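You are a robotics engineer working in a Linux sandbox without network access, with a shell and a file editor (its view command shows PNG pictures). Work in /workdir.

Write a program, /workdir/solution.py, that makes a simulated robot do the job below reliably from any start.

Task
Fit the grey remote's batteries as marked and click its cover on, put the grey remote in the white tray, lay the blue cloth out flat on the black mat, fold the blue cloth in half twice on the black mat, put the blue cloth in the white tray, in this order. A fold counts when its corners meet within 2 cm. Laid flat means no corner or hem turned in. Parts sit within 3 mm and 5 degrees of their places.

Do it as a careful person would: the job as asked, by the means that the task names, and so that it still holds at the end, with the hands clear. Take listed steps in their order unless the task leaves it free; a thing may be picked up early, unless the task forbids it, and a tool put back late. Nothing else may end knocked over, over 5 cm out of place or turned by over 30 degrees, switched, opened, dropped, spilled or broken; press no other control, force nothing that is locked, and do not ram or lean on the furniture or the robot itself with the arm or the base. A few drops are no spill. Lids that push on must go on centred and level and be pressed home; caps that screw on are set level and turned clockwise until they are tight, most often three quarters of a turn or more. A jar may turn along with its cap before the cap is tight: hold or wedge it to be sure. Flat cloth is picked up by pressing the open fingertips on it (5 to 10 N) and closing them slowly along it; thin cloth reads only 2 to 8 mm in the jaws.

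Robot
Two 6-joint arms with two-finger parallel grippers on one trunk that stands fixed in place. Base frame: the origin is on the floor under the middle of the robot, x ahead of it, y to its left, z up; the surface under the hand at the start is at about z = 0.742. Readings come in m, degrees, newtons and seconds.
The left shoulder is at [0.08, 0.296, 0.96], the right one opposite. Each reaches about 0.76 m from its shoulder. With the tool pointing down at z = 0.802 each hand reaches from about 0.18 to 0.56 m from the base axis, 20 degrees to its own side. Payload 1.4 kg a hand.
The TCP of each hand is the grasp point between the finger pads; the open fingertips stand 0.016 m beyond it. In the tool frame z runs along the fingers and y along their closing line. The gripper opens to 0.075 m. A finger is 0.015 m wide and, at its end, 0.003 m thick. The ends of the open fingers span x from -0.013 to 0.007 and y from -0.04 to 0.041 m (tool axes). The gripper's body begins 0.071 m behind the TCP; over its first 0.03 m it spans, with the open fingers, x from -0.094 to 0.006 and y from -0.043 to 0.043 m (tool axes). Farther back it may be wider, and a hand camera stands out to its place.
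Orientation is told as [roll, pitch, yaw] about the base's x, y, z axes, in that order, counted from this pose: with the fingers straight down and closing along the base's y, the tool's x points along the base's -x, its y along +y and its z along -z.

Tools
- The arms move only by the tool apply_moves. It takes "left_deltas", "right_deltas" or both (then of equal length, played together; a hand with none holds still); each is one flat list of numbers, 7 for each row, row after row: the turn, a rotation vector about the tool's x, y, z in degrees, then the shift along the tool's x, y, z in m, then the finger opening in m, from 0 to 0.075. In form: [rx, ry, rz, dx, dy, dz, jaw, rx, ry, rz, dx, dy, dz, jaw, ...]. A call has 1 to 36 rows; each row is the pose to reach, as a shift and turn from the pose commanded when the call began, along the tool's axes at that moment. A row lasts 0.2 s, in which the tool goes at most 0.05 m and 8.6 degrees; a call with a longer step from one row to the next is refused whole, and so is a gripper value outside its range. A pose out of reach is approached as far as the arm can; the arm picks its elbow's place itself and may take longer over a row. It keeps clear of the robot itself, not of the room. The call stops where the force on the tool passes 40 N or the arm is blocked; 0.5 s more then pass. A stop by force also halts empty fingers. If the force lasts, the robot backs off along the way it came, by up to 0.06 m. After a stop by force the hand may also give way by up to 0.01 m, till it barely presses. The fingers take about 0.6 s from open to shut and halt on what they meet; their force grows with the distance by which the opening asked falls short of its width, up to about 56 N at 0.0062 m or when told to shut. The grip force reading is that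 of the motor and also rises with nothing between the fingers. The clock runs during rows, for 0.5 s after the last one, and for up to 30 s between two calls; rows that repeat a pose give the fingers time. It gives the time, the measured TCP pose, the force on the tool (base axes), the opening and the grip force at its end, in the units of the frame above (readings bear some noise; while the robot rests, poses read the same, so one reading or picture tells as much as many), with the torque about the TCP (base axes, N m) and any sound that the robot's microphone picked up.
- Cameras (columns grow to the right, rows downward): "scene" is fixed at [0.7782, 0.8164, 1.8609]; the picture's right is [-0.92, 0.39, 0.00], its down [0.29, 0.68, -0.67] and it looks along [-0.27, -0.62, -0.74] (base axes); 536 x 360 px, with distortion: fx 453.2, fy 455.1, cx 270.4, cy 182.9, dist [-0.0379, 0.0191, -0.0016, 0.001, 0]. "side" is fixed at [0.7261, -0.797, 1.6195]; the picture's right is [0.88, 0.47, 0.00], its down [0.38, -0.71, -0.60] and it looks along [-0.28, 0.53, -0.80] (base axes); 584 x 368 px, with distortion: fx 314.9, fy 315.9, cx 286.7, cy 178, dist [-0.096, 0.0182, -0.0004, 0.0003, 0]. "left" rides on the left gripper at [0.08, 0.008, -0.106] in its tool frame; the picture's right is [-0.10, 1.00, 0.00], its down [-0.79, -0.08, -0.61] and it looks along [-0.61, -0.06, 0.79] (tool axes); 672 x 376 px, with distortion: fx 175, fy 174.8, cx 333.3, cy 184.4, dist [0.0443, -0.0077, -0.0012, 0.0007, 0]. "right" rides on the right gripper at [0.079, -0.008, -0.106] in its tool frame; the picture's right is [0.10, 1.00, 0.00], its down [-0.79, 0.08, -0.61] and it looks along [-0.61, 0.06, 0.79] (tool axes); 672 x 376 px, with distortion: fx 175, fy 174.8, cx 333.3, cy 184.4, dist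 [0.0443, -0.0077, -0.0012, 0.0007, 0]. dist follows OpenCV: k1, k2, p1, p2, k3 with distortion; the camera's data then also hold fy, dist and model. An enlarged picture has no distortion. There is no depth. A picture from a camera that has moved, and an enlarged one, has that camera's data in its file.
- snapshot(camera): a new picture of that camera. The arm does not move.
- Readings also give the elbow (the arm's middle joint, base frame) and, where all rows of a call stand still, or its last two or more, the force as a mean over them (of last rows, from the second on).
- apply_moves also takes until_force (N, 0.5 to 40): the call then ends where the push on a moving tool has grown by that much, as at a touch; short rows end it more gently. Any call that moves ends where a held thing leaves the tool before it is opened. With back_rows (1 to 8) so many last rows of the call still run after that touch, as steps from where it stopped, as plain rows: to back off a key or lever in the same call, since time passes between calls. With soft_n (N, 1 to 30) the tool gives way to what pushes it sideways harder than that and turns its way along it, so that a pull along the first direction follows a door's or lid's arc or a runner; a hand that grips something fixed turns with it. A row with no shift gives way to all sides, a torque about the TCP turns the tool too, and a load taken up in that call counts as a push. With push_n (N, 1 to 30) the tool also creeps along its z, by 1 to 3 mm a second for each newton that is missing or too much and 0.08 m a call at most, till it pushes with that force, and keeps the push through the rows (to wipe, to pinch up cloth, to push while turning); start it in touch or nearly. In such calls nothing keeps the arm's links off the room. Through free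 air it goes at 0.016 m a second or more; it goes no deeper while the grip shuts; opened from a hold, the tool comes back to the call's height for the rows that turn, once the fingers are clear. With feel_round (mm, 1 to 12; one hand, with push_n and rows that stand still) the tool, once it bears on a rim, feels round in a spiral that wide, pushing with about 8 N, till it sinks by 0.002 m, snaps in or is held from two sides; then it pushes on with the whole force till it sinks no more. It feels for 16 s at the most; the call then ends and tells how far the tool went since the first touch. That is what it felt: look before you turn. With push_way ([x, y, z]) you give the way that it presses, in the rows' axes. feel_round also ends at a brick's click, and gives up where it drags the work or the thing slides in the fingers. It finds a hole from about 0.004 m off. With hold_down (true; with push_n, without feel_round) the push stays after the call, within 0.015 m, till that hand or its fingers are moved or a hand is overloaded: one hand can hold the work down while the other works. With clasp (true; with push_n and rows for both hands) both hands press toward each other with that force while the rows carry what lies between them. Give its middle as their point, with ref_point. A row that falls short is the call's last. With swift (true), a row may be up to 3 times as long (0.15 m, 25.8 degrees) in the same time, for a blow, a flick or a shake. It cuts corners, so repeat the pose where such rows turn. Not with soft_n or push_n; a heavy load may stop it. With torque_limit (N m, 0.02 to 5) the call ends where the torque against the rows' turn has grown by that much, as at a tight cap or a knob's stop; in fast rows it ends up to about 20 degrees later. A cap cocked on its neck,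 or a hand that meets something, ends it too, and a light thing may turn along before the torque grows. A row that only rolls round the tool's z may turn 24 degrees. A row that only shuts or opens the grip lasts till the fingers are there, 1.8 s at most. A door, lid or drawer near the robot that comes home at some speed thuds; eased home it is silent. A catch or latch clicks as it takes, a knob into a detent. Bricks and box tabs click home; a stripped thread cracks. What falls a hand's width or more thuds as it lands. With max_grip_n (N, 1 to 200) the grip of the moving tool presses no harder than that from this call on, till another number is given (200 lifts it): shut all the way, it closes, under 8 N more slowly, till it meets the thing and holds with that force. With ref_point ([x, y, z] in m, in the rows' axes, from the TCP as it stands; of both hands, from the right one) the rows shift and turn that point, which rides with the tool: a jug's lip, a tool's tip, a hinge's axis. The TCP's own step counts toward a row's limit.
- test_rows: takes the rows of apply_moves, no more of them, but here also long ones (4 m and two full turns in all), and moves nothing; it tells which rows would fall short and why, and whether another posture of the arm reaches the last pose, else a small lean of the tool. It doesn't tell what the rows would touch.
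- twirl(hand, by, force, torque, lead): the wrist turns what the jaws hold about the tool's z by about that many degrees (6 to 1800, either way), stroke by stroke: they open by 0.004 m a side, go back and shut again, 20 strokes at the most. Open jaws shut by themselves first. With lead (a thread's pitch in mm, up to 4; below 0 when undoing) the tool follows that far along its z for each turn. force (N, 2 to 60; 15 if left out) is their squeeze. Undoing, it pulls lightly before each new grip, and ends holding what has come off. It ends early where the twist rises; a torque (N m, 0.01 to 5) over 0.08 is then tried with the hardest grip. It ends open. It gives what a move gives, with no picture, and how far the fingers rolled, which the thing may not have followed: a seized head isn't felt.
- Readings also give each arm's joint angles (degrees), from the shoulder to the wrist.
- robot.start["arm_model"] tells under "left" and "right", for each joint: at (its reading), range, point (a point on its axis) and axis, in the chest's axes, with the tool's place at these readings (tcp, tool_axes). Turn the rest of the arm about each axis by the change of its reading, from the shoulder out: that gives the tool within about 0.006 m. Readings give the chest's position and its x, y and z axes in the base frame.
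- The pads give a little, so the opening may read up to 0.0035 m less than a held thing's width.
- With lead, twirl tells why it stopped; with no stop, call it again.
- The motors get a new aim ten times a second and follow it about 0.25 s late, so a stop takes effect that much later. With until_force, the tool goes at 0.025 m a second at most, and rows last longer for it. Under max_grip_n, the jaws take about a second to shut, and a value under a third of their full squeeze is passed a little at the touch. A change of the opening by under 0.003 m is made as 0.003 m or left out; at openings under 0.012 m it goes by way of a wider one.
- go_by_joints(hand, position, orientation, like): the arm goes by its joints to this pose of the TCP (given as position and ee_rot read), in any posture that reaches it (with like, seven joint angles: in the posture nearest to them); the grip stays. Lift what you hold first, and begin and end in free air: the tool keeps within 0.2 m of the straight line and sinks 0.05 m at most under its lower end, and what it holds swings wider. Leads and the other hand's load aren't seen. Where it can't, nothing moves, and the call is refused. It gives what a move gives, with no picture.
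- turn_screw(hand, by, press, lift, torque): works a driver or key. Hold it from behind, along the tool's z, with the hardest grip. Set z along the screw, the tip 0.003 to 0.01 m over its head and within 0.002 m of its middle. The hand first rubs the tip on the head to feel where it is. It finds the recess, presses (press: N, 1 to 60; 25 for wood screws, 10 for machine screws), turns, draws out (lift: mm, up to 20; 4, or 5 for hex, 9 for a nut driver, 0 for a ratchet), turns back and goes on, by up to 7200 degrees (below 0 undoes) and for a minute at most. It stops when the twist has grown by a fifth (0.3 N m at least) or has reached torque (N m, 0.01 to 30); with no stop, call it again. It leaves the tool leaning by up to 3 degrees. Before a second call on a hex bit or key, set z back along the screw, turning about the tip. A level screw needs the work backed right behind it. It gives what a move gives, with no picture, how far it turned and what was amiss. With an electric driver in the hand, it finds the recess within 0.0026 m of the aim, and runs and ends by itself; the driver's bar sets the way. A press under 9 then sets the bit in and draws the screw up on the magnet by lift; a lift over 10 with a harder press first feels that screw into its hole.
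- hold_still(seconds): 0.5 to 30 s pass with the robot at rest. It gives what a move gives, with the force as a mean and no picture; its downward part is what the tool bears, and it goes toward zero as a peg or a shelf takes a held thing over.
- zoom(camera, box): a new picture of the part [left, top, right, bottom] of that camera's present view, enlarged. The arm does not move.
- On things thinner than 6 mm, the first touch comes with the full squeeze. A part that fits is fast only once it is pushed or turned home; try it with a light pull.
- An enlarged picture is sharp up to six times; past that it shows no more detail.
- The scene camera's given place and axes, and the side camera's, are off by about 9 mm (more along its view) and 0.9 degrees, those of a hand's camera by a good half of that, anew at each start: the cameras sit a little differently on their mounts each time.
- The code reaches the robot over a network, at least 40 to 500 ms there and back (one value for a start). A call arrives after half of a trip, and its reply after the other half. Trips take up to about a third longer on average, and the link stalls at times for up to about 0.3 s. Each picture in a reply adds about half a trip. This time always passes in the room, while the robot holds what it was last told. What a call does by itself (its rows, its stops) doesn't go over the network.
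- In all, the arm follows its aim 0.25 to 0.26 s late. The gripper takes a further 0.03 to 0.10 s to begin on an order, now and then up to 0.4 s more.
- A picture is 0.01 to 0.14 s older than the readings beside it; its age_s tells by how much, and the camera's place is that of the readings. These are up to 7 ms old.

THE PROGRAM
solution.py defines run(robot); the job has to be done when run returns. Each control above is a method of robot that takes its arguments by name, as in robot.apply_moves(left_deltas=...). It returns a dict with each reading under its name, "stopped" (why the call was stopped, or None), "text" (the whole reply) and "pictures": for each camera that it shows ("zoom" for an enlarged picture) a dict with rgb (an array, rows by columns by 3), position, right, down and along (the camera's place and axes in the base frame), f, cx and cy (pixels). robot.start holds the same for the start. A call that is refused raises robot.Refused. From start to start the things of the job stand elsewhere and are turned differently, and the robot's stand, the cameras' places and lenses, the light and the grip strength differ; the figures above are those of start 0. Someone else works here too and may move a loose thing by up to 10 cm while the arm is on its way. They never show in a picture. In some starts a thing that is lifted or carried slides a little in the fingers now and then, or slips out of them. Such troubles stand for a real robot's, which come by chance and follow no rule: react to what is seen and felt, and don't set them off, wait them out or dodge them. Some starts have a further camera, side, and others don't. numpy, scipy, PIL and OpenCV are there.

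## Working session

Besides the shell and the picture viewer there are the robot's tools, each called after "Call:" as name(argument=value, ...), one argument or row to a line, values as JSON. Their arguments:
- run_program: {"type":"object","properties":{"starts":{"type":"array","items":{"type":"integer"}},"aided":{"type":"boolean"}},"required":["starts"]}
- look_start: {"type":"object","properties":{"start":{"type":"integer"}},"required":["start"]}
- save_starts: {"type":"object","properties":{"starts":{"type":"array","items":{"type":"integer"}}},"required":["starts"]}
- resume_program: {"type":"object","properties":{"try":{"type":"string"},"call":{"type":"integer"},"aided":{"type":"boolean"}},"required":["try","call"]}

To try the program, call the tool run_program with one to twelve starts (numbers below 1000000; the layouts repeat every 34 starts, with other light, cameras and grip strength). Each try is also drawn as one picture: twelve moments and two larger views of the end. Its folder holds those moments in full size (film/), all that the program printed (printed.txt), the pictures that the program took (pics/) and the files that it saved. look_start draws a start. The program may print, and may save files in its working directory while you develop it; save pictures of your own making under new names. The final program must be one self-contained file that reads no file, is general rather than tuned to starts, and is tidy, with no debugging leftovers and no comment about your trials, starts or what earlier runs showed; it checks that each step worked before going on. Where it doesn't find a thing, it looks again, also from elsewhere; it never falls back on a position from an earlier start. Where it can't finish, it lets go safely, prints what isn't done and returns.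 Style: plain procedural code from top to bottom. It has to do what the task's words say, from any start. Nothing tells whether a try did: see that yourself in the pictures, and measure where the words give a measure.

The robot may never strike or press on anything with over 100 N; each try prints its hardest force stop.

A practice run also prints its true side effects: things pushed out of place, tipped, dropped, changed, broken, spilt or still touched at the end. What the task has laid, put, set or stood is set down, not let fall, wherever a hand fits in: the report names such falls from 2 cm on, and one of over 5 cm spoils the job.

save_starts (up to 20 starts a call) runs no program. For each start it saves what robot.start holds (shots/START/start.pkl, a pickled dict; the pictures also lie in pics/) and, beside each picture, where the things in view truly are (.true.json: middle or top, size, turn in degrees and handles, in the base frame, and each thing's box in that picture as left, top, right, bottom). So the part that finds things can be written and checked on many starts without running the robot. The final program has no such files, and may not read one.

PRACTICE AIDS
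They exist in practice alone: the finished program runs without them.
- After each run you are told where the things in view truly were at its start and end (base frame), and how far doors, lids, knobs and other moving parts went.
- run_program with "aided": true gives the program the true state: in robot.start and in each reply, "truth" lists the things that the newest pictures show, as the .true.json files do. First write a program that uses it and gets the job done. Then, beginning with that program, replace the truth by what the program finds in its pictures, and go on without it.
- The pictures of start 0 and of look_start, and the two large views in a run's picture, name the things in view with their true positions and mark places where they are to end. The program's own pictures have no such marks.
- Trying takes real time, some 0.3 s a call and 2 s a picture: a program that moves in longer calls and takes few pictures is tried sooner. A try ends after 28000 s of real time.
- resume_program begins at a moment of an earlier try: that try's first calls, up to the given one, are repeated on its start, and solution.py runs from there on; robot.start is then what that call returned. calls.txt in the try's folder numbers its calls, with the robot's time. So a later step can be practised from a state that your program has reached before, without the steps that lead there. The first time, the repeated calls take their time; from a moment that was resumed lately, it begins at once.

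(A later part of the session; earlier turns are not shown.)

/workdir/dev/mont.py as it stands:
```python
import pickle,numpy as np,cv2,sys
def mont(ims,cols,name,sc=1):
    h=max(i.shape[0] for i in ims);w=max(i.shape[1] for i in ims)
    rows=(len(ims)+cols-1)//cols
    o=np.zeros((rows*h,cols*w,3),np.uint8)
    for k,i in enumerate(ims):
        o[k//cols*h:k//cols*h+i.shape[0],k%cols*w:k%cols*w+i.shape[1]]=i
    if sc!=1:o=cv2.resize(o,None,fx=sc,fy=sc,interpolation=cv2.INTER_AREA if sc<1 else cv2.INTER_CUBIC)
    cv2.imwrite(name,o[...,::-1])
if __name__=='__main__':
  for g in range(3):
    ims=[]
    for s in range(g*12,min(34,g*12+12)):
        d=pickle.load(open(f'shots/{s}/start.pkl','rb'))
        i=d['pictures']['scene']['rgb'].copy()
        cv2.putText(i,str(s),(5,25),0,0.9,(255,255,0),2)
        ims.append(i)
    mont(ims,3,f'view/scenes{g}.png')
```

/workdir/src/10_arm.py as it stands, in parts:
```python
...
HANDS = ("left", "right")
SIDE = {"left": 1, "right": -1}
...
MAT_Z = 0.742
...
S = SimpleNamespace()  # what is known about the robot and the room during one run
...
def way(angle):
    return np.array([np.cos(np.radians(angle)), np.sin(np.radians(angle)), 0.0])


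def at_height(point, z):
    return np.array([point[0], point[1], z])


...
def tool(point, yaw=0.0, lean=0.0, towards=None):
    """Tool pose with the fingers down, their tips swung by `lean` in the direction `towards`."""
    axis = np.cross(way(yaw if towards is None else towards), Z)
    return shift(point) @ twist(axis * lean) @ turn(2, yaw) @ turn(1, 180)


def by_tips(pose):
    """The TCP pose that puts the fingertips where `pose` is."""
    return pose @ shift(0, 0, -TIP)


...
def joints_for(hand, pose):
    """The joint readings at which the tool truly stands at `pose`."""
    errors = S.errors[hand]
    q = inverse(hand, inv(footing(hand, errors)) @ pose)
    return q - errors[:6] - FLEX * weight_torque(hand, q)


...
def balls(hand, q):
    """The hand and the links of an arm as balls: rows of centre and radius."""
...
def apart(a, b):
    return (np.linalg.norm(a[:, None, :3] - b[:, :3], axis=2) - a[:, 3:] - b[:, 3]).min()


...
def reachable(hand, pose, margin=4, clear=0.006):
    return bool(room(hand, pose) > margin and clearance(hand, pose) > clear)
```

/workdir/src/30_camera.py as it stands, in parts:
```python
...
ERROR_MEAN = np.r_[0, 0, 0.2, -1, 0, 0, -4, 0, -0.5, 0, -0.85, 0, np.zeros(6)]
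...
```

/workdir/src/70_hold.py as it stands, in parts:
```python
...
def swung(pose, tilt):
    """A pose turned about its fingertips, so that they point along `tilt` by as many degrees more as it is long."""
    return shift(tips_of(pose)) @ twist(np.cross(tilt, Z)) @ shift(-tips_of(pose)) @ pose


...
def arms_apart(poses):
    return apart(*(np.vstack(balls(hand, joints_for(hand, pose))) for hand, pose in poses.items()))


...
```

View /workdir/view/a.png

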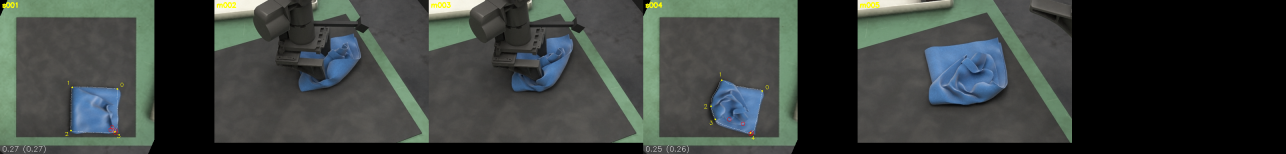

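```bash
cd /workdir; cat src/20_motion.py
```

```text
# ---------------------------------------------------------------- motion

def read_pose(hand):
    pose = shift(S.reading[hand + "_position"])
    pose[:3, :3] = Rotation.from_euler("xyz", S.reading[hand + "_ee_rot"], degrees=True).as_matrix()
    return pose @ turn(1, 180)


def note_joints(hand, pose):
    """Keep the motor angles, and the link angles that trail them by the backlash."""
    q = inverse(hand, pose)
    S.motor[hand] = np.delete(S.reading[hand + "_joint angles"], 2) if np.isnan(q).any() or q[2] < 22 else q
    S.link[hand] = np.clip(S.link.get(hand, S.motor[hand]), S.motor[hand] - PLAY, S.motor[hand] + PLAY)


def listen(reply):
    S.heard += [line for line in reply["text"].lower().splitlines() if line.startswith("heard")]
    return reply


def note(reply):
    S.reading = listen(reply)
    for hand in HANDS:
        note_joints(hand, read_pose(hand))
    return reply


def now(hand):
    return true_pose(hand, S.link[hand])


def aim(hand):
    return true_pose(hand, S.goal[hand])


def gap(hand):
    return S.reading[hand + "_finger_gap"]


def rest(seconds):
    note(S.robot.hold_still(seconds=seconds))


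def line(hand, poses, step=0.03):
    """Joint angles along straight lines from the present aim through the poses."""
    path, start = [], aim(hand)
    for pose in poses:
        count = int(np.ceil(max(np.linalg.norm(place(pose) - place(start)) / step,
                                np.linalg.norm(twist_of(inv(start) @ pose)) / 7, 1e-6)))
        path += [between(start, pose, k / count) for k in range(1, count + 1)]
        start = pose
    return track(hand, path)


def track(hand, poses):
    if min(room(hand, pose) for pose in poses) < 1:
        raise Failed(f"the {hand} hand cannot reach {np.round(place(poses[-1]), 3)}")
    return [joints_for(hand, pose) for pose in poses]


def with_friction(hand, path):
    """Commands that lead each joint by its friction, on the side to which it is going."""
    commands, last = [], S.link[hand]
    lead = np.clip(S.command[hand] - last, friction(hand, last, False), friction(hand, last, True))
    for q in path:
        going = np.abs(q - last) > 0.06
        lead = np.where(going, friction(hand, q, q > last), lead)
        last = np.where(going, q, last)
        commands.append(np.clip(last + lead, JOINT_LOW, JOINT_HIGH - 0.5))
    return commands


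def rows_needed(hand, start, end):
    """Into how many rows an even change of the joint angles must be cut."""
    for count in range(1, 200):
        poses = [forward(hand, q) for q in np.linspace(start, end, count + 1)]
        steps = (inv(a) @ b for a, b in zip(poses, poses[1:]))
        if all(np.linalg.norm(place(step)) < 0.047 and np.linalg.norm(twist_of(step)) < 8.3 for step in steps):
            return count
    raise Failed("a pose is out of reach")


def play(commands, jaws=None, **options):
    """Send rows of joint commands, for one hand or both; False if the call was stopped."""
    if any(np.isnan(rows).any() for rows in commands.values()):
        raise Failed("a pose is out of reach")
    count = max(len(rows) for rows in commands.values())
    rows = {hand: [] for hand in commands}
    last = {hand: S.command[hand] for hand in commands}
    for k in range(count):
        goal = {hand: path[min(k, len(path) - 1)] for hand, path in commands.items()}
        parts = max(rows_needed(hand, last[hand], goal[hand]) for hand in commands)
        for hand in commands:
            jaw = (jaws or {}).get(hand, S.jaw[hand])
            jaw = jaw[min(k, len(jaw) - 1)] if np.ndim(jaw) else jaw
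            rows[hand] += [(last[hand] + (goal[hand] - last[hand]) * n / parts, jaw) for n in range(1, parts + 1)]
        last = goal
    for first in range(0, len(rows[hand]), 36):
        deltas = {}
        for hand in commands:
            back = inv(forward(hand, S.command[hand]))
            steps = [(back @ forward(hand, q), jaw) for q, jaw in rows[hand][first:first + 36]]
            deltas[hand + "_deltas"] = [float(v) for step, jaw in steps for v in (*twist_of(step), *place(step), jaw)]
        reply = note(S.robot.apply_moves(**deltas, **options))
        short = bool(reply["stopped"]) or "short" in reply["text"]
        for hand in commands:
            S.command[hand], S.jaw[hand] = rows[hand][first:first + 36][-1]
            if short or "push_n" in options:
                S.command[hand], S.goal[hand] = S.motor[hand].copy(), S.link[hand].copy()
                S.unsure.add(hand)
        if short:
            return False
    return True


def follow(paths, jaws=None, pause=0, **options):
    """Move along joint paths, then stand for `pause` rows."""
    commands = {hand: with_friction(hand, path) for hand, path in paths.items()}
    for hand, path in paths.items():
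        S.goal[hand] = path[-1]
    return play({hand: rows + rows[-1:] * pause for hand, rows in commands.items()}, jaws, **options)


def go(hand, *poses, jaw=None, step=0.03, pause=0, **options):
    return follow({hand: line(hand, poses, step)}, None if jaw is None else {hand: jaw}, pause, **options)


def grip(hand, jaw, pause=0, **options):
    return play({hand: [S.command[hand]] * (1 + pause)}, {hand: jaw}, **options)


def bearing(hand, q, force):
    """The joint commands under which the soft arm, standing at q, presses its fingertips on with `force`."""
    pose, points, axes = chain(hand, q)
    give = np.degrees(np.cross(axes, carry(pose, [0, 0, TIP]) - points) @ force / STIFFNESS)
    return q + give + friction(hand, q, give > 0) * np.minimum(np.abs(give), 1) * [1, 1, 1, 0, 0, 0]


def resync(hand):
    """After a stop or a push the commanded pose is not known; in free air, set it anew."""
    if hand in S.unsure:
        pose = forward(hand, S.command[hand])
        angles = Rotation.from_matrix((pose @ turn(1, 180))[:3, :3]).as_euler("xyz", degrees=True)
        try:
            note(S.robot.go_by_joints(hand=hand, position=place(pose).tolist(), orientation=angles.tolist()))
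            S.unsure.discard(hand)
        except S.robot.Refused:
            pass


def swing(hand, *poses, step=0.04):
    """Joint angles from the present aim through the poses, evenly in every joint."""
    path = [S.goal[hand]]
    for end in track(hand, poses):
        far = np.linalg.norm(place(forward(hand, end)) - place(forward(hand, path[-1])))
        path += list(np.linspace(path[-1], end, int(max(far / step, np.abs(end - path[-1]).max() / 7.5)) + 2)[1:])
    return path[1:]


def together(paths):
    """Joint paths drawn out to the same length."""
    count = max(len(path) for path in paths.values())
    parts = np.arange(1, count + 1) / count
    return {hand: list(np.column_stack([np.interp(parts * len(path), range(len(path) + 1), angles) for angles in np.transpose([S.goal[hand], *path])]))
            for hand, path in paths.items()}


def travel(hand, pose, jaw=None, pause=0):
    """Swing to a pose through free air."""
    resync(hand)
    if not follow({hand: swing(hand, pose)}, None if jaw is None else {hand: jaw}, pause):
        raise Failed(f"the {hand} arm was stopped on its way")


def glide(hand, pose, jaw=None, pause=0, **options):
    """Like travel, but with the tool on a straight line, bent outward where the robot itself is in the way."""
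    resync(hand)
    path, start = swing(hand, pose), place(aim(hand))
    for k, q in enumerate(path[:-1]):
        station = moved_to(true_pose(hand, q), start + (place(pose) - start) * (k + 1) / len(path))
        options_here = (shift(out, 0, out / 3) @ station for out in np.arange(0, 0.09, 0.015))
        path[k] = next((joints_for(hand, option) for option in options_here if reachable(hand, option, 1)), q)
    if not follow({hand: path}, None if jaw is None else {hand: jaw}, pause, **options):
        raise Failed(f"the {hand} hand was stopped on its way")


def fingertips(hand):
    return carry(aim(hand), [0, 0, TIP])


def rise(hand, height, jaw=None):
    """Lift the fingertips to at least this height, giving way toward the shoulder at the end of the reach."""
    start = aim(hand)
    up = max(height - fingertips(hand)[2], 0)
    inward = unit(at_height(SHOULDER[hand] - place(start), 0))
    for back in np.arange(0, 0.12, 0.01):
        pose = shift(up * Z + back * inward) @ start
        if room(hand, pose) > 1.5:
            return go(hand, pose, jaw=jaw, step=0.025) if up else True
    return False


def press(hand, force):
    """Push down with this force where the fingertips now stand; 0 eases the push off."""
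    S.goal[hand] = S.link[hand].copy()
    start, end = S.command[hand], bearing(hand, S.link[hand], -force * Z)
    return play({hand: [start + (end - start) * part for part in (0.25, 0.5, 0.75, 1, 1)]})


def settle(hand, pose, within=0.001, tries=6, height=0.0028):
    """Edge the tool to a nearby pose. The heavy joints move in jerks, so the wrist takes out the last millimetres."""
    for _ in range(tries):
        q, off = S.link[hand], place(pose) - place(now(hand))
        turned = twist_of(pose @ inv(now(hand)))
        if np.hypot(*off[:2]) < within and abs(off[2]) < height and np.linalg.norm(turned) < 1.5:
            return True
        if np.hypot(*off[:2]) > 0.004 or abs(off[2]) > height or np.linalg.norm(turned[:2]) > 1.5:
            step = track(hand, [pose])[0] - q
            step[np.abs(step) < [0.1, 0.25, 0.25, 0.15, 0.15, 0.3]] = 0
        else:
            tcp, points, axes = chain(hand, q)
            effect = np.column_stack([np.cross(axes, place(tcp) - points)[:, :2], axes[:, 2] * 0.03])[3:]
            step = np.r_[0, 0, 0, np.degrees(np.linalg.solve(effect.T, [*off[:2], np.radians(turned[2]) * 0.03]))]
            step[np.abs(step) < [0, 0, 0, 0.08, 0.08, 0.3]] = 0
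        sign, lag = np.sign(step), S.command[hand] - q
        lead = sign * np.maximum(sign * lag, 0.7 * np.abs(friction(hand, q, step > 0)))
        S.goal[hand] = q + step
        if not play({hand: [np.where(sign, q + 0.9 * step + lead, S.command[hand])] * 2}):
            return False
    return False


def begin(robot):
    S.__dict__.clear()
    S.robot, S.heard, S.unsure = robot, [], set(HANDS)
    S.motor, S.link, S.lens, S.mount, S.fixed, S.tint = {}, {}, {}, {}, {}, {}
    S.errors = {hand: ERROR_MEAN.copy() for hand in HANDS}
    note(robot.start)
    S.jaw = {hand: min(gap(hand), OPEN) for hand in HANDS}
    S.goal = {hand: S.link[hand].copy() for hand in HANDS}
    S.command = {hand: S.motor[hand].copy() for hand in HANDS}
    for name, picture in robot.start["pictures"].items():
        S.lens[name], S.tint[name] = lens_of(picture), np.ones(3, np.float32)
        if name in HANDS:
            S.mount[name] = inv(read_pose(name)) @ given_pose(picture)
        else:
            S.fixed[name] = given_pose(picture)
```

```bash
cd /workdir; for r in 092* 095* 096*; do for d in runs/$r; do :; done; done; for d in runs/092_* runs/095_* runs/096_*; do echo == $d; grep -E "open|hem|nip|bottom|span|behind|MISHAP" $d/log.txt | sed -e 's/, /,/g' -e 's/|[ 0-9]*\]//' | cut -c1-170 | head -40; done
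```

```text
== runs/092_start22
[  916 half [[385,101,11],[346,-199,15],[341,-201,1],[376,100,12]] open 0.49 top 20 d [9,15,300,302,303,305]
[  944   nip right 0.04 gap 0.0023 -21/22 dz0.6 -1/23 dz0.9 16/21 dz0.3
[  944 taken [[393,84,36],[346,-199,15],[341,-201,1],[390,85,36]] open 0.49 top 37 d [3,15,287,288,292,292]
[  944   hem 0.03 [ 375. -174.  755.]
[  952 placed [[361,-184,26],[348,-201,15],[341,-201,1],[358,-182,27]] open 0.24 top 42 d [4,16,24,25,36,36]
[  964 swept [[361,-183,25],[348,-201,15],[341,-201,1],[357,-182,27]] open 0.24 top 43 d [5,16,24,24,36,36]
[  971 anchored [[360,-183,25],[348,-201,15],[341,-201,1],[357,-181,26]] open 0.24 top 44 d [4,16,24,25,36,36]
[  980 off [[345,-217,1],[343,-204,5],[341,-201,1],[343,-203,9]] open 0.26 top 38 d [4,5,8,14,16,16]
[  990 stroked [[339,-220,1],[343,-204,2],[341,-201,1],[334,-210,7]] open 0.26 top 37 d [4,12,13,13,17,19]
[  999 quarter [[339,-220,1],[343,-204,2],[341,-201,1],[334,-210,7]] open 0.26 top 37 d [4,12,13,13,17,19]
[ 1042   nip right 0.072 gap 0.0052 -37/38 dz0.5 -8/30 dz2.3 0/35 dz2.9
[ 1042 taken [[352,-218,20],[349,-205,15],[349,-206,18],[341,-206,38]] open 0.21 top 51 d [3,13,14,22,24,24]
[ 1047 lifted [[415,-162,246],[412,-148,241],[412,-150,244],[403,-151,263]] open 0.12 top 278 d [4,13,15,21,24,24]
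[ 1058 placed [[458,-531,15],[459,-518,15],[459,-519,18],[451,-519,38]] open 0.18 top 51 d [3,12,13,22,24,27]
[ 1062 off [[455,-534,3],[457,-514,8],[456,-516,7],[444,-523,13]] open 0.21 top 40 d [2,15,17,18,18,21]
== runs/095_start18
[  819 now [[258,-2,3],[258,-308,1],[573,-306,9],[553,-7,1]] open 0.98 top 20 d [295,300,306,315,422,437]
[  838   nip left 0.04 gap 0.0022 in 2 up -2
[  854   nip right 0.04 gap 0.0015 in 2 up -2
[  854 taken [[290,-5,18],[286,-298,23],[573,-306,9],[553,-7,1]] open 0.89 top 42 d [264,287,293,300,396,413]
[  862    span 0.259
[  862 hung [[274,-5,329],[287,-302,344],[303,-261,39],[295,-4,88]] open 0.11 top 365 d [242,262,298,308,388,393]
[  873 draped [[392,-4,61],[405,-301,69],[320,-278,1],[361,-2,27]] open 0.48 top 87 d [46,111,280,290,297,305]
[  873   bottom [[360.0,-6.0],[322.0,-278.0]] [0.033 0.033]
[  878 placed [[386,-10,7],[349,-277,12],[320,-278,1],[362,-4,28]] open 0.45 top 35 d [31,32,270,274,276,279]
[  891 now [[363,8,25],[330,-284,3],[320,-278,1],[355,5,22]] open 0.47 top 33 d [9,12,286,290,291,295]
[  917   nip right 0.04 gap 0.0018 in -3 up -3
[  917 taken [[380,-12,23],[330,-284,3],[320,-278,1],[365,-15,43]] open 0.45 top 43 d [12,25,270,274,274,277]
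[  917   hem 0.028 left [367.   9. 744.] right [ 321. -276.  744.] end [ 350. -244.  744.]
[  925 placed [[330,-193,13],[330,-284,3],[320,-279,1],[327,-261,36]] open 0.26 top 37 d [11,40,40,72,87,92]
[  936 swept [[323,-193,4],[329,-286,4],[320,-279,1],[327,-261,37]] open 0.22 top 59 d [12,41,41,76,86,93]
[  945 pinned [[324,-196,4],[329,-286,5],[320,-279,1],[327,-261,37]] open 0.22 top 44 d [12,41,41,73,83,90]
[  949 off [[324,-196,4],[329,-286,3],[320,-279,1],[317,-265,1]] open 0.22 top 40 d [12,14,24,69,83,90]
[  956 stroked [[324,-196,4],[329,-286,1],[320,-279,1],[317,-267,1]] open 0.22 top 40 d [11,12,22,71,83,90]
[  965 now [[324,-196,4],[329,-286,2],[320,-279,1],[316,-267,1]] open 0.22 top 45 d [11,13,23,72,83,90]
[ 1004   nip right 0.072 gap 0.008 in 0 up -2
[ 1004 taken [[323,-205,3],[337,-271,41],[320,-278,1],[341,-258,45]] open 0.21 top 45 d [14,44,53,70,73,77]
[ 1021 placed [[313,-552,19],[316,-642,47],[388,-423,12],[318,-636,46]] open 0.2 top 76 d [6,88,94,149,227,233]
[ 1025 off [[316,-546,20],[296,-655,11],[386,-424,12],[294,-654,10]] open 0.22 top 74 d [2,112,112,141,249,249]
[ 1035 patted [[317,-548,21],[301,-662,3],[386,-424,13],[286,-654,3]] open 0.23 top 74 d [17,113,117,142,252,254]
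== runs/096_start22
[  842 now [[325,86,2],[333,-211,14],[643,-220,9],[631,84,5]] open 0.96 top 16 d [297,304,306,310,419,442]
[  862   nip left 0.04 gap 0.0021 in -1 up -4
[  881   nip right 0.04 gap 0.0018 in -8 up -2
[  881 taken [[356,83,32],[364,-202,34],[643,-220,9],[631,84,5]] open 0.9 top 34 d [276,281,285,304,392,419]
[  889    span 0.258
[  889 hung [[318,90,346],[318,-205,356],[326,-200,45],[343,93,67]] open 0.07 top 357 d [280,294,295,311,416,418]
[  900 draped [[439,88,73],[439,-201,79],[343,-204,1],[364,93,8]] open 0.54 top 79 d [99,124,289,298,312,315]
[  900   bottom [[364.0,90.0],[346.0,-202.0]] [0.03  0.023]
[  905 placed [[388,86,17],[353,-196,20],[342,-204,1],[364,94,8]] open 0.49 top 25 d [23,27,284,290,294,299]
[  913 now [[369,93,15],[345,-203,14],[340,-205,1],[363,95,6]] open 0.5 top 22 d [11,14,297,299,300,301]
[  938   nip right 0.045 gap 0.0039 in 0 up -1
[  938 taken [[392,72,35],[345,-203,14],[340,-205,1],[380,87,23]] open 0.47 top 35 d [14,23,280,284,292,295]
[  938   hem 0.036 left [367.  97. 744.] right [ 342. -203.  744.] end [ 374. -159.  744.]
[  942   behind [0.   0.   0.25] [1. 0. 1.]
[  942 lifted [[386,-16,109],[346,-203,14],[340,-205,1],[375,-1,117]] open 0.38 top 122 d [14,20,213,222,228,237]
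[  949 placed [[374,-171,34],[346,-203,14],[340,-205,1],[361,-153,38]] open 0.27 top 38 d [14,23,47,57,58,67]
[  958 swept [[374,-170,34],[346,-203,14],[340,-205,1],[361,-153,38]] open 0.27 top 38 d [14,22,48,57,59,67]
[  967 pinned [[374,-170,34],[346,-203,14],[340,-205,1],[362,-153,38]] open 0.27 top 38 d [14,21,48,58,59,68]
[  971 off [[362,-190,13],[346,-203,14],[340,-205,1],[353,-180,30]] open 0.27 top 33 d [14,21,22,29,29,40]
[  979 stroked [[358,-194,5],[347,-207,14],[340,-205,1],[349,-190,13]] open 0.27 top 29 d [13,15,17,19,21,21]
[  988 now [[358,-194,5],[347,-207,14],[340,-205,1],[349,-189,13]] open 0.27 top 29 d [13,15,18,19,21,22]
[ 1024   nip right 0.045 gap 0.0029 in -1 up 1
[ 1024 taken [[374,-182,25],[374,-198,15],[340,-205,1],[373,-174,35]] open 0.27 top 36 d [13,19,31,37,48,57]
[ 1028   behind [1. 1. 1.] [1. 1. 1.]
[ 1028 lifted [[411,-153,102],[410,-169,92],[340,-205,1],[412,-145,112]] open 0.26 top 113 d [13,19,31,120,134,145]
    raise Failed("a layer stayed behind")
<run_path>.Failed: a layer stayed behind
```

```bash
cd /workdir; ls runs/096_start22/*.png | tr '\n' ' '; cat dev/m.py dev/mm.sh
```

```text
runs/096_start22/f01.png runs/096_start22/film.png runs/096_start22/m002.png runs/096_start22/m003.png runs/096_start22/m004.png runs/096_start22/m005.png runs/096_start22/m006.png runs/096_start22/m007.png runs/096_start22/m008.png runs/096_start22/m009.png runs/096_start22/m011.png runs/096_start22/m012.png runs/096_start22/m013.png runs/096_start22/m014.png runs/096_start22/m015.png runs/096_start22/m016.png runs/096_start22/m017.png runs/096_start22/m018.png runs/096_start22/m020.png runs/096_start22/m021.png runs/096_start22/m022.png runs/096_start22/m023.png runs/096_start22/m024.png runs/096_start22/s001.png runs/096_start22/s010.png runs/096_start22/s019.png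 runs/096_start22/x.png import sys,cv2,numpy as np
sys.path.insert(0,'/workdir/dev')
from mont import mont
# usage: m.py out cols scale files...
out=sys.argv[1];cols=int(sys.argv[2]);sc=float(sys.argv[3])
ims=[]
for f in sys.argv[4:]:
    i=cv2.imread(f)[...,::-1].copy()
    cv2.putText(i,f.split('/')[-1][:-4],(5,18),0,0.55,(255,255,0),2)
    ims.append(i)
mont(ims,cols,'/workdir/view/'+out+'.png',sc)
#!/bin/bash
# mm.sh n glob cols scale: montage of the last n run folders
cd /workdir; F=""; for R in $(ls -dt runs/*|head -$1|tac); do F="$F $(ls $R/$2.png 2>/dev/null| grep -v film.png | awk -F/ '{print substr($3,2) "\t" $0}' | sort | cut -f2)"; done; python3 dev/m.py a ${3:-4} ${4:-0.5} $F
```

```bash
cd /workdir; R=runs/096_start22; python3 dev/m.py a 3 0.75 $R/m014.png $R/m016.png $R/m017.png $R/m018.png $R/m020.png $R/m021.png $R/m022.png $R/m023.png $R/m024.png
```

```text
(no output)
```

View /workdir/view/a.png

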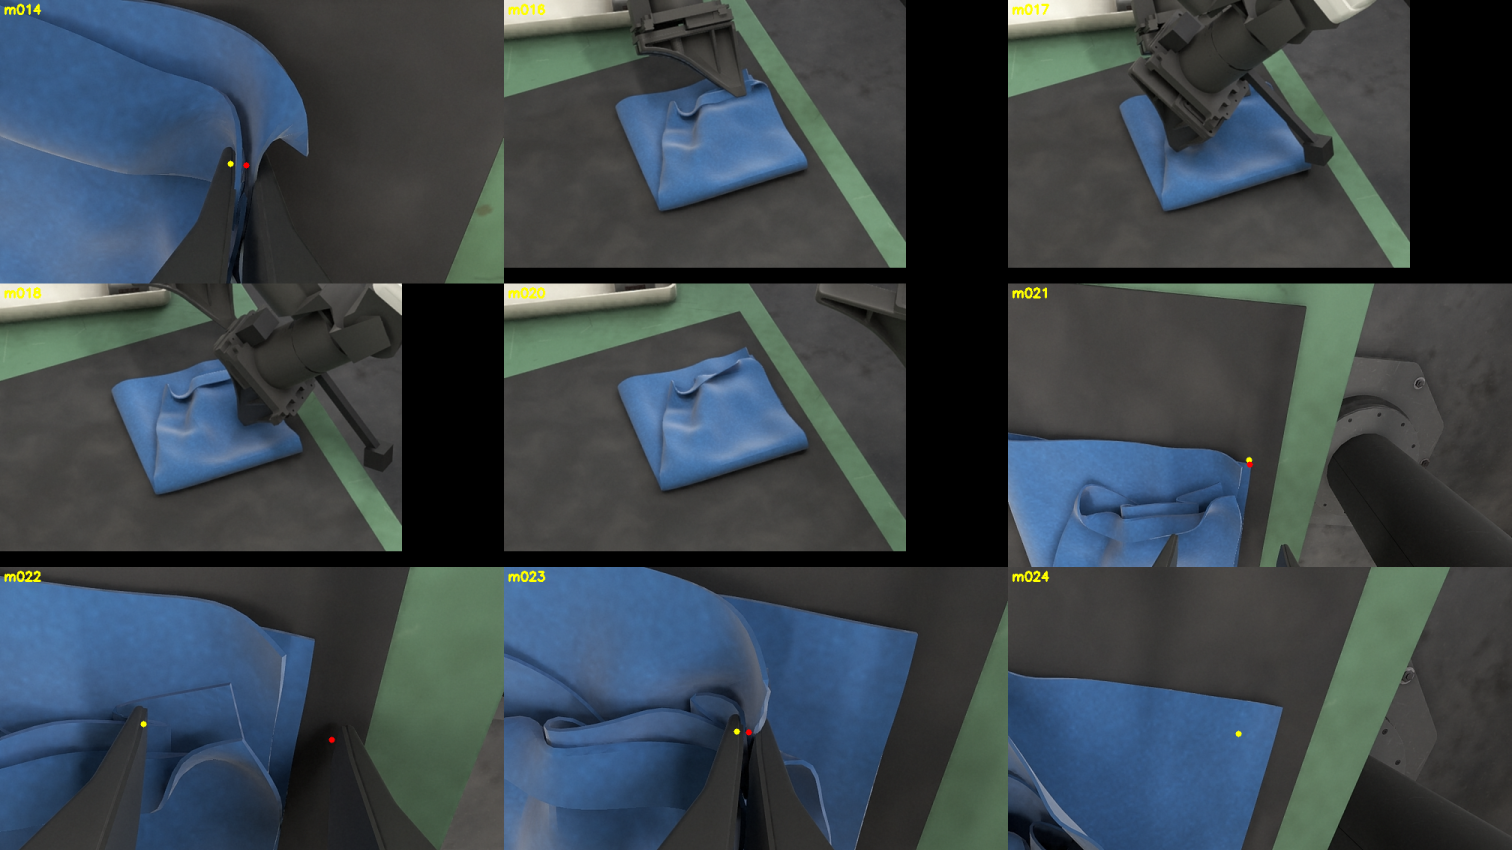

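```bash
cd /workdir
cat dev/hd.py; sed -n 95,246p src/10_arm.py
```

```text
import sys,glob,pickle,json
exec(''.join(open(f).read() for f in sorted(glob.glob('/workdir/src/[1-8]*.py'))))
exec(open('/workdir/dev/dbg.py').read())

def yaw_of(pose):
    return heading(pose[:3, 0])


def moved_to(pose, point):
    return shift(point - place(pose)) @ pose


def between(a, b, part):
    turned = a @ twist(twist_of(inv(a) @ b) * part)
    return moved_to(turned, place(a) + (place(b) - place(a)) * part)


def tool(point, yaw=0.0, lean=0.0, towards=None):
    """Tool pose with the fingers down, their tips swung by `lean` in the direction `towards`."""
    axis = np.cross(way(yaw if towards is None else towards), Z)
    return shift(point) @ twist(axis * lean) @ turn(2, yaw) @ turn(1, 180)


def by_tips(pose):
    """The TCP pose that puts the fingertips where `pose` is."""
    return pose @ shift(0, 0, -TIP)


# ---------------------------------------------------------------- kinematics

SHOULDER = {hand: np.array([0.06, 0.3 * SIDE[hand], 0.96]) for hand in HANDS}
UPPER_ARM, FOREARM, WRIST, HAND = 0.264, (-0.06, 0.245), 0.074, np.array([0.044, 0, 0.1663])
PLATFORM = np.array([[-0.1, -0.44, 0.805], [0.165, 0.44, 0.86]])  # the slab that carries the arms
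JOINT_LOW = np.array([-148, -88, 27, -88, 2, -118.0])
JOINT_HIGH = np.array([173, 118, 175, 88, 178, 118.0])
LINK_MASS = (1.2, 0.9, 0.45, 0.4, 0.7)
FLEX = np.array([0, 0.04, 0, 0.33, 0.85, 0.15])  # degrees per N m of load
PLAY = np.array([0.14, 0.03, 0.02, 0.04, 0.07, 0.05])  # backlash between motor and link
STIFFNESS = np.array([80, 80, 80, 10, 10, 10.0])  # N m per radian
FRICTION = np.array([[-0.3, -0.75, -0.9, -0.6, -0.45, -0.5], [0.3, 0.22, 0.45, 0.6, 0.45, 0.5]])  # degrees of lag, down and up
LOAD_FRICTION = np.array([0, 0.11, 0, 0, 0, 0])  # and more per N m of load


def chain(hand, q):
    """Tool pose, and each joint's point and axis, at the joint angles q."""
    side = SIDE[hand]
    a = shift(SHOULDER[hand]) @ turn(2, -side * q[0])
    b = a @ shift(0.02, 0, 0) @ turn(1, q[1])
    c = b @ shift(0, 0, UPPER_ARM) @ turn(1, q[2])
    d = c @ shift(FOREARM[0], 0, FOREARM[1]) @ turn(1, q[3])
    e = d @ shift(0, 0, WRIST) @ turn(0, -side * q[4])
    pose = e @ turn(1, q[5]) @ turn(0, side * 90) @ shift(HAND)
    points = np.array([link[:3, 3] for link in (a, b, c, d, e, e)])
    axes = np.array([-side * Z, b[:3, 1], b[:3, 1], b[:3, 1], -side * d[:3, 0], e[:3, 1]])
    return pose, points, axes


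def forward(hand, q):
    return chain(hand, q)[0]


def inverse(hand, pose):
    """Joint angles for a tool pose, NaN where it is too far away."""
    side = SIDE[hand]
    wrist = carry(pose, -HAND) - SHOULDER[hand]
    azimuth = heading(wrist)
    local = turn(2, -azimuth) @ pose
    pitch = np.arctan2(local[0, 2], local[2, 2]) % (2 * np.pi)
    q5 = np.degrees(np.arccos(np.clip(-side * local[1, 2], -1, 1)))
    x = np.hypot(wrist[0], wrist[1]) - 0.02 - WRIST * np.sin(pitch)
    z = wrist[2] - WRIST * np.cos(pitch)
    lower = np.hypot(*FOREARM)
    cosine = (x * x + z * z - UPPER_ARM ** 2 - lower ** 2) / (2 * UPPER_ARM * lower)
    if abs(cosine) > 1:
        return np.full(6, np.nan)
    bend = np.arccos(cosine)
    q2 = np.degrees(np.arctan2(x, z) - np.arctan2(lower * np.sin(bend), UPPER_ARM + lower * cosine))
    q3 = np.degrees(bend + np.arctan2(-FOREARM[0], FOREARM[1]))
    pitch = np.degrees(pitch)
    rest = (turn(1, pitch) @ turn(0, -side * q5)).T @ local @ turn(0, -side * 90)
    return np.array([-side * azimuth, q2, q3, pitch - q2 - q3, q5, np.degrees(np.arctan2(rest[0, 2], rest[0, 0]))])


def weight_torque(hand, q):
    pose, points, axes = chain(hand, q)
    centres = [(points[1] + points[2]) / 2, (points[2] + points[3]) / 2, (points[3] + points[4]) / 2,
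               points[4] + 0.015 * pose[:3, 2], points[4] + pose[:3, :3] @ [0.005, 0, 0.07]]
    torque = np.zeros(6)
    for link, (centre, mass) in enumerate(zip(centres, LINK_MASS)):
        arm = centre - points[:link + 2]
        torque[:link + 2] += 9.81 * mass * (axes[:link + 2, 1] * arm[:, 0] - axes[:link + 2, 0] * arm[:, 1])
    return torque


def friction(hand, q, rising):
    """By how much each joint's command must lead it, while its angle is rising or falling."""
    more = LOAD_FRICTION * np.abs(weight_torque(hand, q))
    return np.where(rising, FRICTION[1] + more, FRICTION[0] - more)


def footing(hand, errors):
    """How the arm's mount is truly displaced. errors: 6 joint offsets, 6 of the mount, 6 of the camera."""
    return shift(SHOULDER[hand]) @ nudge(errors[6:12]) @ shift(-SHOULDER[hand])


def true_pose(hand, q, errors=None):
    errors = S.errors[hand] if errors is None else errors
    return footing(hand, errors) @ forward(hand, q + errors[:6] + FLEX * weight_torque(hand, q))


def joints_for(hand, pose):
    """The joint readings at which the tool truly stands at `pose`."""
    errors = S.errors[hand]
    q = inverse(hand, inv(footing(hand, errors)) @ pose)
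    return q - errors[:6] - FLEX * weight_torque(hand, q)


def room(hand, pose):
    """Degrees left to the nearest joint limit at a pose; negative if it is out of reach."""
    q = joints_for(hand, pose)
    return -99.0 if np.isnan(q).any() else float(min((q - JOINT_LOW).min(), (JOINT_HIGH - q).min()))


def box_corners(xs, ys, zs):
    return np.array([(x, y, z) for x in xs for y in ys for z in zs], float)


def balls(hand, q):
    """The hand and the links of an arm as balls: rows of centre and radius."""
    pose, points, _ = chain(hand, q)
    body = np.vstack([np.insert(box_corners((-0.078, -0.015), (-0.027, 0.027), (-0.081, -0.125)), 3, 0.021, 1),
                      np.insert(box_corners((-0.052, 0), (-0.024, 0.024), [-0.032]), 3, 0.014, 1),
                      [(0.09, 0, -0.125, 0.02), (0.05, 0, -0.135, 0.014), (-0.044, 0, -0.166, 0.045)]])
    joints = np.vstack([points[0] - 0.08 * Z, points[1:5]])
    links = np.vstack([np.linspace(a, b, count) for a, b, count in zip(joints, joints[1:], (3, 7, 7, 2))])
    return np.column_stack([carry(pose, body[:, :3]), body[:, 3]]), np.insert(links, 3, 0.04, 1)


def apart(a, b):
    return (np.linalg.norm(a[:, None, :3] - b[:, :3], axis=2) - a[:, 3:] - b[:, 3]).min()


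def clearance(hand, pose):
    """How far the hand at a pose stays from the robot's platform, its own arm's foot and the table."""
    q, gaps = joints_for(hand, pose), []
    for body, links in (balls(hand, q), balls(hand, q + S.errors[hand][:6])):
        platform = np.linalg.norm(body[:, :3] - np.clip(body[:, :3], *PLATFORM), axis=1) - body[:, 3]
        gaps += [platform.min(), apart(body, links[:10]), (body[:, 2] - body[:, 3]).min() - MAT_Z]
    return min(gaps)


def reachable(hand, pose, margin=4, clear=0.006):
    return bool(room(hand, pose) > margin and clearance(hand, pose) > clear)
```

```bash
cd /workdir; cat > dev/t8.py <<'E'
exec(open('/workdir/dev/hd.py').read())
S.errors={h:ERROR_MEAN.copy() for h in HANDS}
def pp(hand,point,yaw,lean):
    return by_tips(tool(at_height(point, MAT_Z) + 0.007 * abs(np.sin(np.radians(lean))) * (Z + way(yaw)), yaw, lean))
for span in (.135,):
  for mx,my in((.42,-.06),(.48,-.06),(.48,-.14),(.42,-.14),(.54,-.06)):
    for f in (-90,-75,-60,-45,-30,0,45,60):
        m=np.array([mx,my,0]);best=[]
        for ll in range(0,61,10):
            for lr in range(0,61,10):
                P={h:pp(h,m+SIDE[h]*way(f+90)*span/2,f-90*SIDE[h],l) for h,l in zip(HANDS,(ll,lr))}
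                if all(reachable(h,P[h],4,.004) for h in HANDS):
                    best.append((round(arms_apart(P)*1000),ll,lr))
        ok=[b for b in best if b[0]>=35]
        print(mx,my,f,'best',max(best) if best else None,'least',min(ok,key=lambda b:max(b[1:])*1.01+min(b[1:])*.3) if ok else None)
E
OMP_NUM_THREADS=1 python3 dev/t8.py
```

```text
0.42 -0.06 -90 best None least None
0.42 -0.06 -75 best None least None
0.42 -0.06 -60 best (25, 0, 50) least None
0.42 -0.06 -45 best (67, 20, 50) least (48, 20, 40)
0.42 -0.06 -30 best (102, 50, 50) least (48, 30, 30)
0.42 -0.06 0 best (91, 50, 40) least (48, 30, 30)
0.42 -0.06 45 best (66, 50, 20) least (48, 40, 20)
0.42 -0.06 60 best None least None
0.48 -0.06 -90 best None least None
0.48 -0.06 -75 best None least None
0.48 -0.06 -60 best None least None
0.48 -0.06 -45 best None least None
0.48 -0.06 -30 best None least None
0.48 -0.06 0 best (91, 50, 40) least (48, 30, 30)
0.48 -0.06 45 best (45, 50, 10) least (45, 50, 10)
0.48 -0.06 60 best None least None
0.48 -0.14 -90 best None least None
0.48 -0.14 -75 best None least None
0.48 -0.14 -60 best None least None
0.48 -0.14 -45 best None least None
0.48 -0.14 -30 best None least None
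0.48 -0.14 0 best (91, 50, 40) least (48, 30, 30)
0.48 -0.14 45 best None least None
0.48 -0.14 60 best None least None
0.42 -0.14 -90 best None least None
0.42 -0.14 -75 best None least None
0.42 -0.14 -60 best None least None
0.42 -0.14 -45 best None least None
0.42 -0.14 -30 best None least None
0.42 -0.14 0 best (91, 50, 40) least (48, 30, 30)
0.42 -0.14 45 best None least None
0.42 -0.14 60 best None least None
0.54 -0.06 -90 best None least None
0.54 -0.06 -75 best None least None
0.54 -0.06 -60 best None least None
0.54 -0.06 -45 best None least None
0.54 -0.06 -30 best None least None
0.54 -0.06 0 best (91, 50, 40) least (48, 30, 30)
0.54 -0.06 45 best None least None
0.54 -0.06 60 best None least None
```

```bash
cd /workdir; cat > dev/t8.py <<'E'
exec(open('/workdir/dev/hd.py').read())
S.errors={h:ERROR_MEAN.copy() for h in HANDS}
span=.286
def hp(m,f,h,yaws,leans,roll):
    P={}
    for hand,y,l in zip(HANDS,yaws,leans):
        p=at_height(m+SIDE[hand]*way(f+90)*span/2,MAT_Z+h)
        P[hand]=swung(by_tips(tool(p,f+y)),l*way(f-90)+roll*way(f))
    return P
for mx,my in((.43,-.06),(.49,-.06),(.49,-.16),(.49,0.0),(.43,-.16),(.43,0)):
  for f in (90,75,-75,-90):
    s=np.sign(f);out=[]
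    for h,dy,roll in((.17,.12,0),(.17,-.12,0),(.01,.08,-35),(.01,-.08,35)):
        m=np.array([mx,my,0])+dy*way(f);best=None
        for near in range(0,41,10):
            for far in range(0,51,10):
                le=(near,far) if s>0 else (-far,-near)
                P=hp(m,f,h,(-90*s,-90*s),le,roll)
                if all(reachable(k,P[k],4,.012) for k in HANDS):
                    a=round(arms_apart(P)*1000)
                    c=(max(45-a,0)*5+near+far,a,near,far)
                    best=min(best,c) if best else c
        out.append(best and best[1:])
    print(mx,my,f,out)
E
OMP_NUM_THREADS=1 python3 dev/t8.py
```

```text
0.43 -0.06 90 [(47, 30, 50), (20, 40, 40), None, None]
0.43 -0.06 75 [None, (54, 20, 20), None, None]
0.43 -0.06 -75 [None, (46, 10, 30), None, None]
0.43 -0.06 -90 [None, (45, 40, 30), None, None]
0.49 -0.06 90 [None, None, None, None]
0.49 -0.06 75 [None, (48, 30, 30), None, None]
0.49 -0.06 -75 [None, (49, 10, 40), None, (46, 10, 10)]
0.49 -0.06 -90 [None, (29, 40, 50), None, (26, 40, 30)]
0.49 -0.16 90 [(31, 40, 50), None, None, None]
0.49 -0.16 75 [(44, 30, 50), None, None, None]
0.49 -0.16 -75 [None, None, None, (54, 10, 20)]
0.49 -0.16 -90 [None, None, None, None]
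0.49 0.0 90 [None, (20, 40, 40), None, None]
0.49 0.0 75 [None, (48, 20, 30), None, None]
0.49 0.0 -75 [None, (48, 20, 30), None, None]
0.49 0.0 -90 [None, (20, 40, 40), None, None]
0.43 -0.16 90 [(49, 30, 40), None, None, None]
0.43 -0.16 75 [(48, 10, 40), None, None, None]
0.43 -0.16 -75 [None, (50, 10, 40), None, None]
0.43 -0.16 -90 [None, (46, 30, 50), None, (1, 0, 20)]
0.43 0 90 [None, (51, 40, 40), None, None]
0.43 0 75 [None, (55, 10, 20), None, None]
0.43 0 -75 [None, (55, 10, 20), None, None]
0.43 0 -90 [None, (51, 40, 40), None, None]
```

```bash
cd /workdir; cat > dev/t8.py <<'E'
exec(open('/workdir/dev/hd.py').read())
S.errors={h:ERROR_MEAN.copy() for h in HANDS}
def pp(point,yaw,lean):
    return by_tips(tool(at_height(point, MAT_Z) + 0.007 * abs(np.sin(np.radians(lean))) * (Z + np.sign(lean)*way(yaw)), yaw, lean))
def opts(h,p,yaws,leans):
    for y in yaws:
        for l in leans:
            P=pp(p,y,l)
            if reachable(h,P,4,.008): yield y,l,np.vstack(balls(h,joints_for(h,P)))
span=.13
for xn in (.28,.34,.38):
  for my in (-.2,-.12,-.04,.04):
    out=[]
    for near,far in (HANDS,HANDS[::-1]):
        A=list(opts(near,np.array([xn,my,0]),(-20,0,20),range(0,61,10)))
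        B=list(opts(far,np.array([xn+span,my,0]),(-160,-20,0,20,160),range(-40,21,10)))
        c=[(round(apart(a[2],b[2])*1000),a[0],a[1],b[0],b[1]) for a in A for b in B]
        out.append((near,max(c) if c else None,max([k for k in c if k[1]==0==k[3]],default=None)))
    print(xn,my,out)
E
OMP_NUM_THREADS=1 python3 dev/t8.py
```

```text
0.28 -0.2 [('left', None, None), ('right', None, None)]
0.28 -0.12 [('left', (-10, -20, 0, -20, -20), (-15, 0, 0, 0, 10)), ('right', (-18, -20, 0, 0, 20), (-25, 0, 0, 0, 20))]
0.28 -0.04 [('left', (-9, -20, 0, -20, -20), (-17, 0, 0, 0, 10)), ('right', (-15, 20, 0, 0, 10), (-19, 0, 0, 0, 10))]
0.28 0.04 [('left', (-15, 20, 0, -20, 10), (-19, 0, 0, 0, 10)), ('right', (-9, 20, 0, 20, -20), (-17, 0, 0, 0, 10))]
0.34 -0.2 [('left', (57, -20, 50, 20, -10), (24, 0, 50, 0, 0)), ('right', None, None)]
0.34 -0.12 [('left', (51, 0, 50, -20, -10), (25, 0, 50, 0, 0)), ('right', None, None)]
0.34 -0.04 [('left', (13, 20, 40, -20, 0), (-4, 0, 20, 0, 10)), ('right', (-6, 0, 30, 0, 20), (-6, 0, 30, 0, 20))]
0.34 0.04 [('left', (-6, 20, 40, 0, 20), (-6, 0, 30, 0, 20)), ('right', (13, -20, 40, 20, 0), (-4, 0, 20, 0, 10))]
0.38 -0.2 [('left', (33, -20, 50, 20, 0), (24, 0, 50, 0, 0)), ('right', None, None)]
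0.38 -0.12 [('left', (24, 0, 50, -20, 0), (4, 0, 50, 0, 10)), ('right', None, None)]
0.38 -0.04 [('left', (-4, 0, 20, 0, 10), (-4, 0, 20, 0, 10)), ('right', (-10, 20, 40, -20, 20), None)]
0.38 0.04 [('left', (-10, -20, 40, 20, 20), None), ('right', (-4, 0, 20, 0, 10), (-4, 0, 20, 0, 10))]
```

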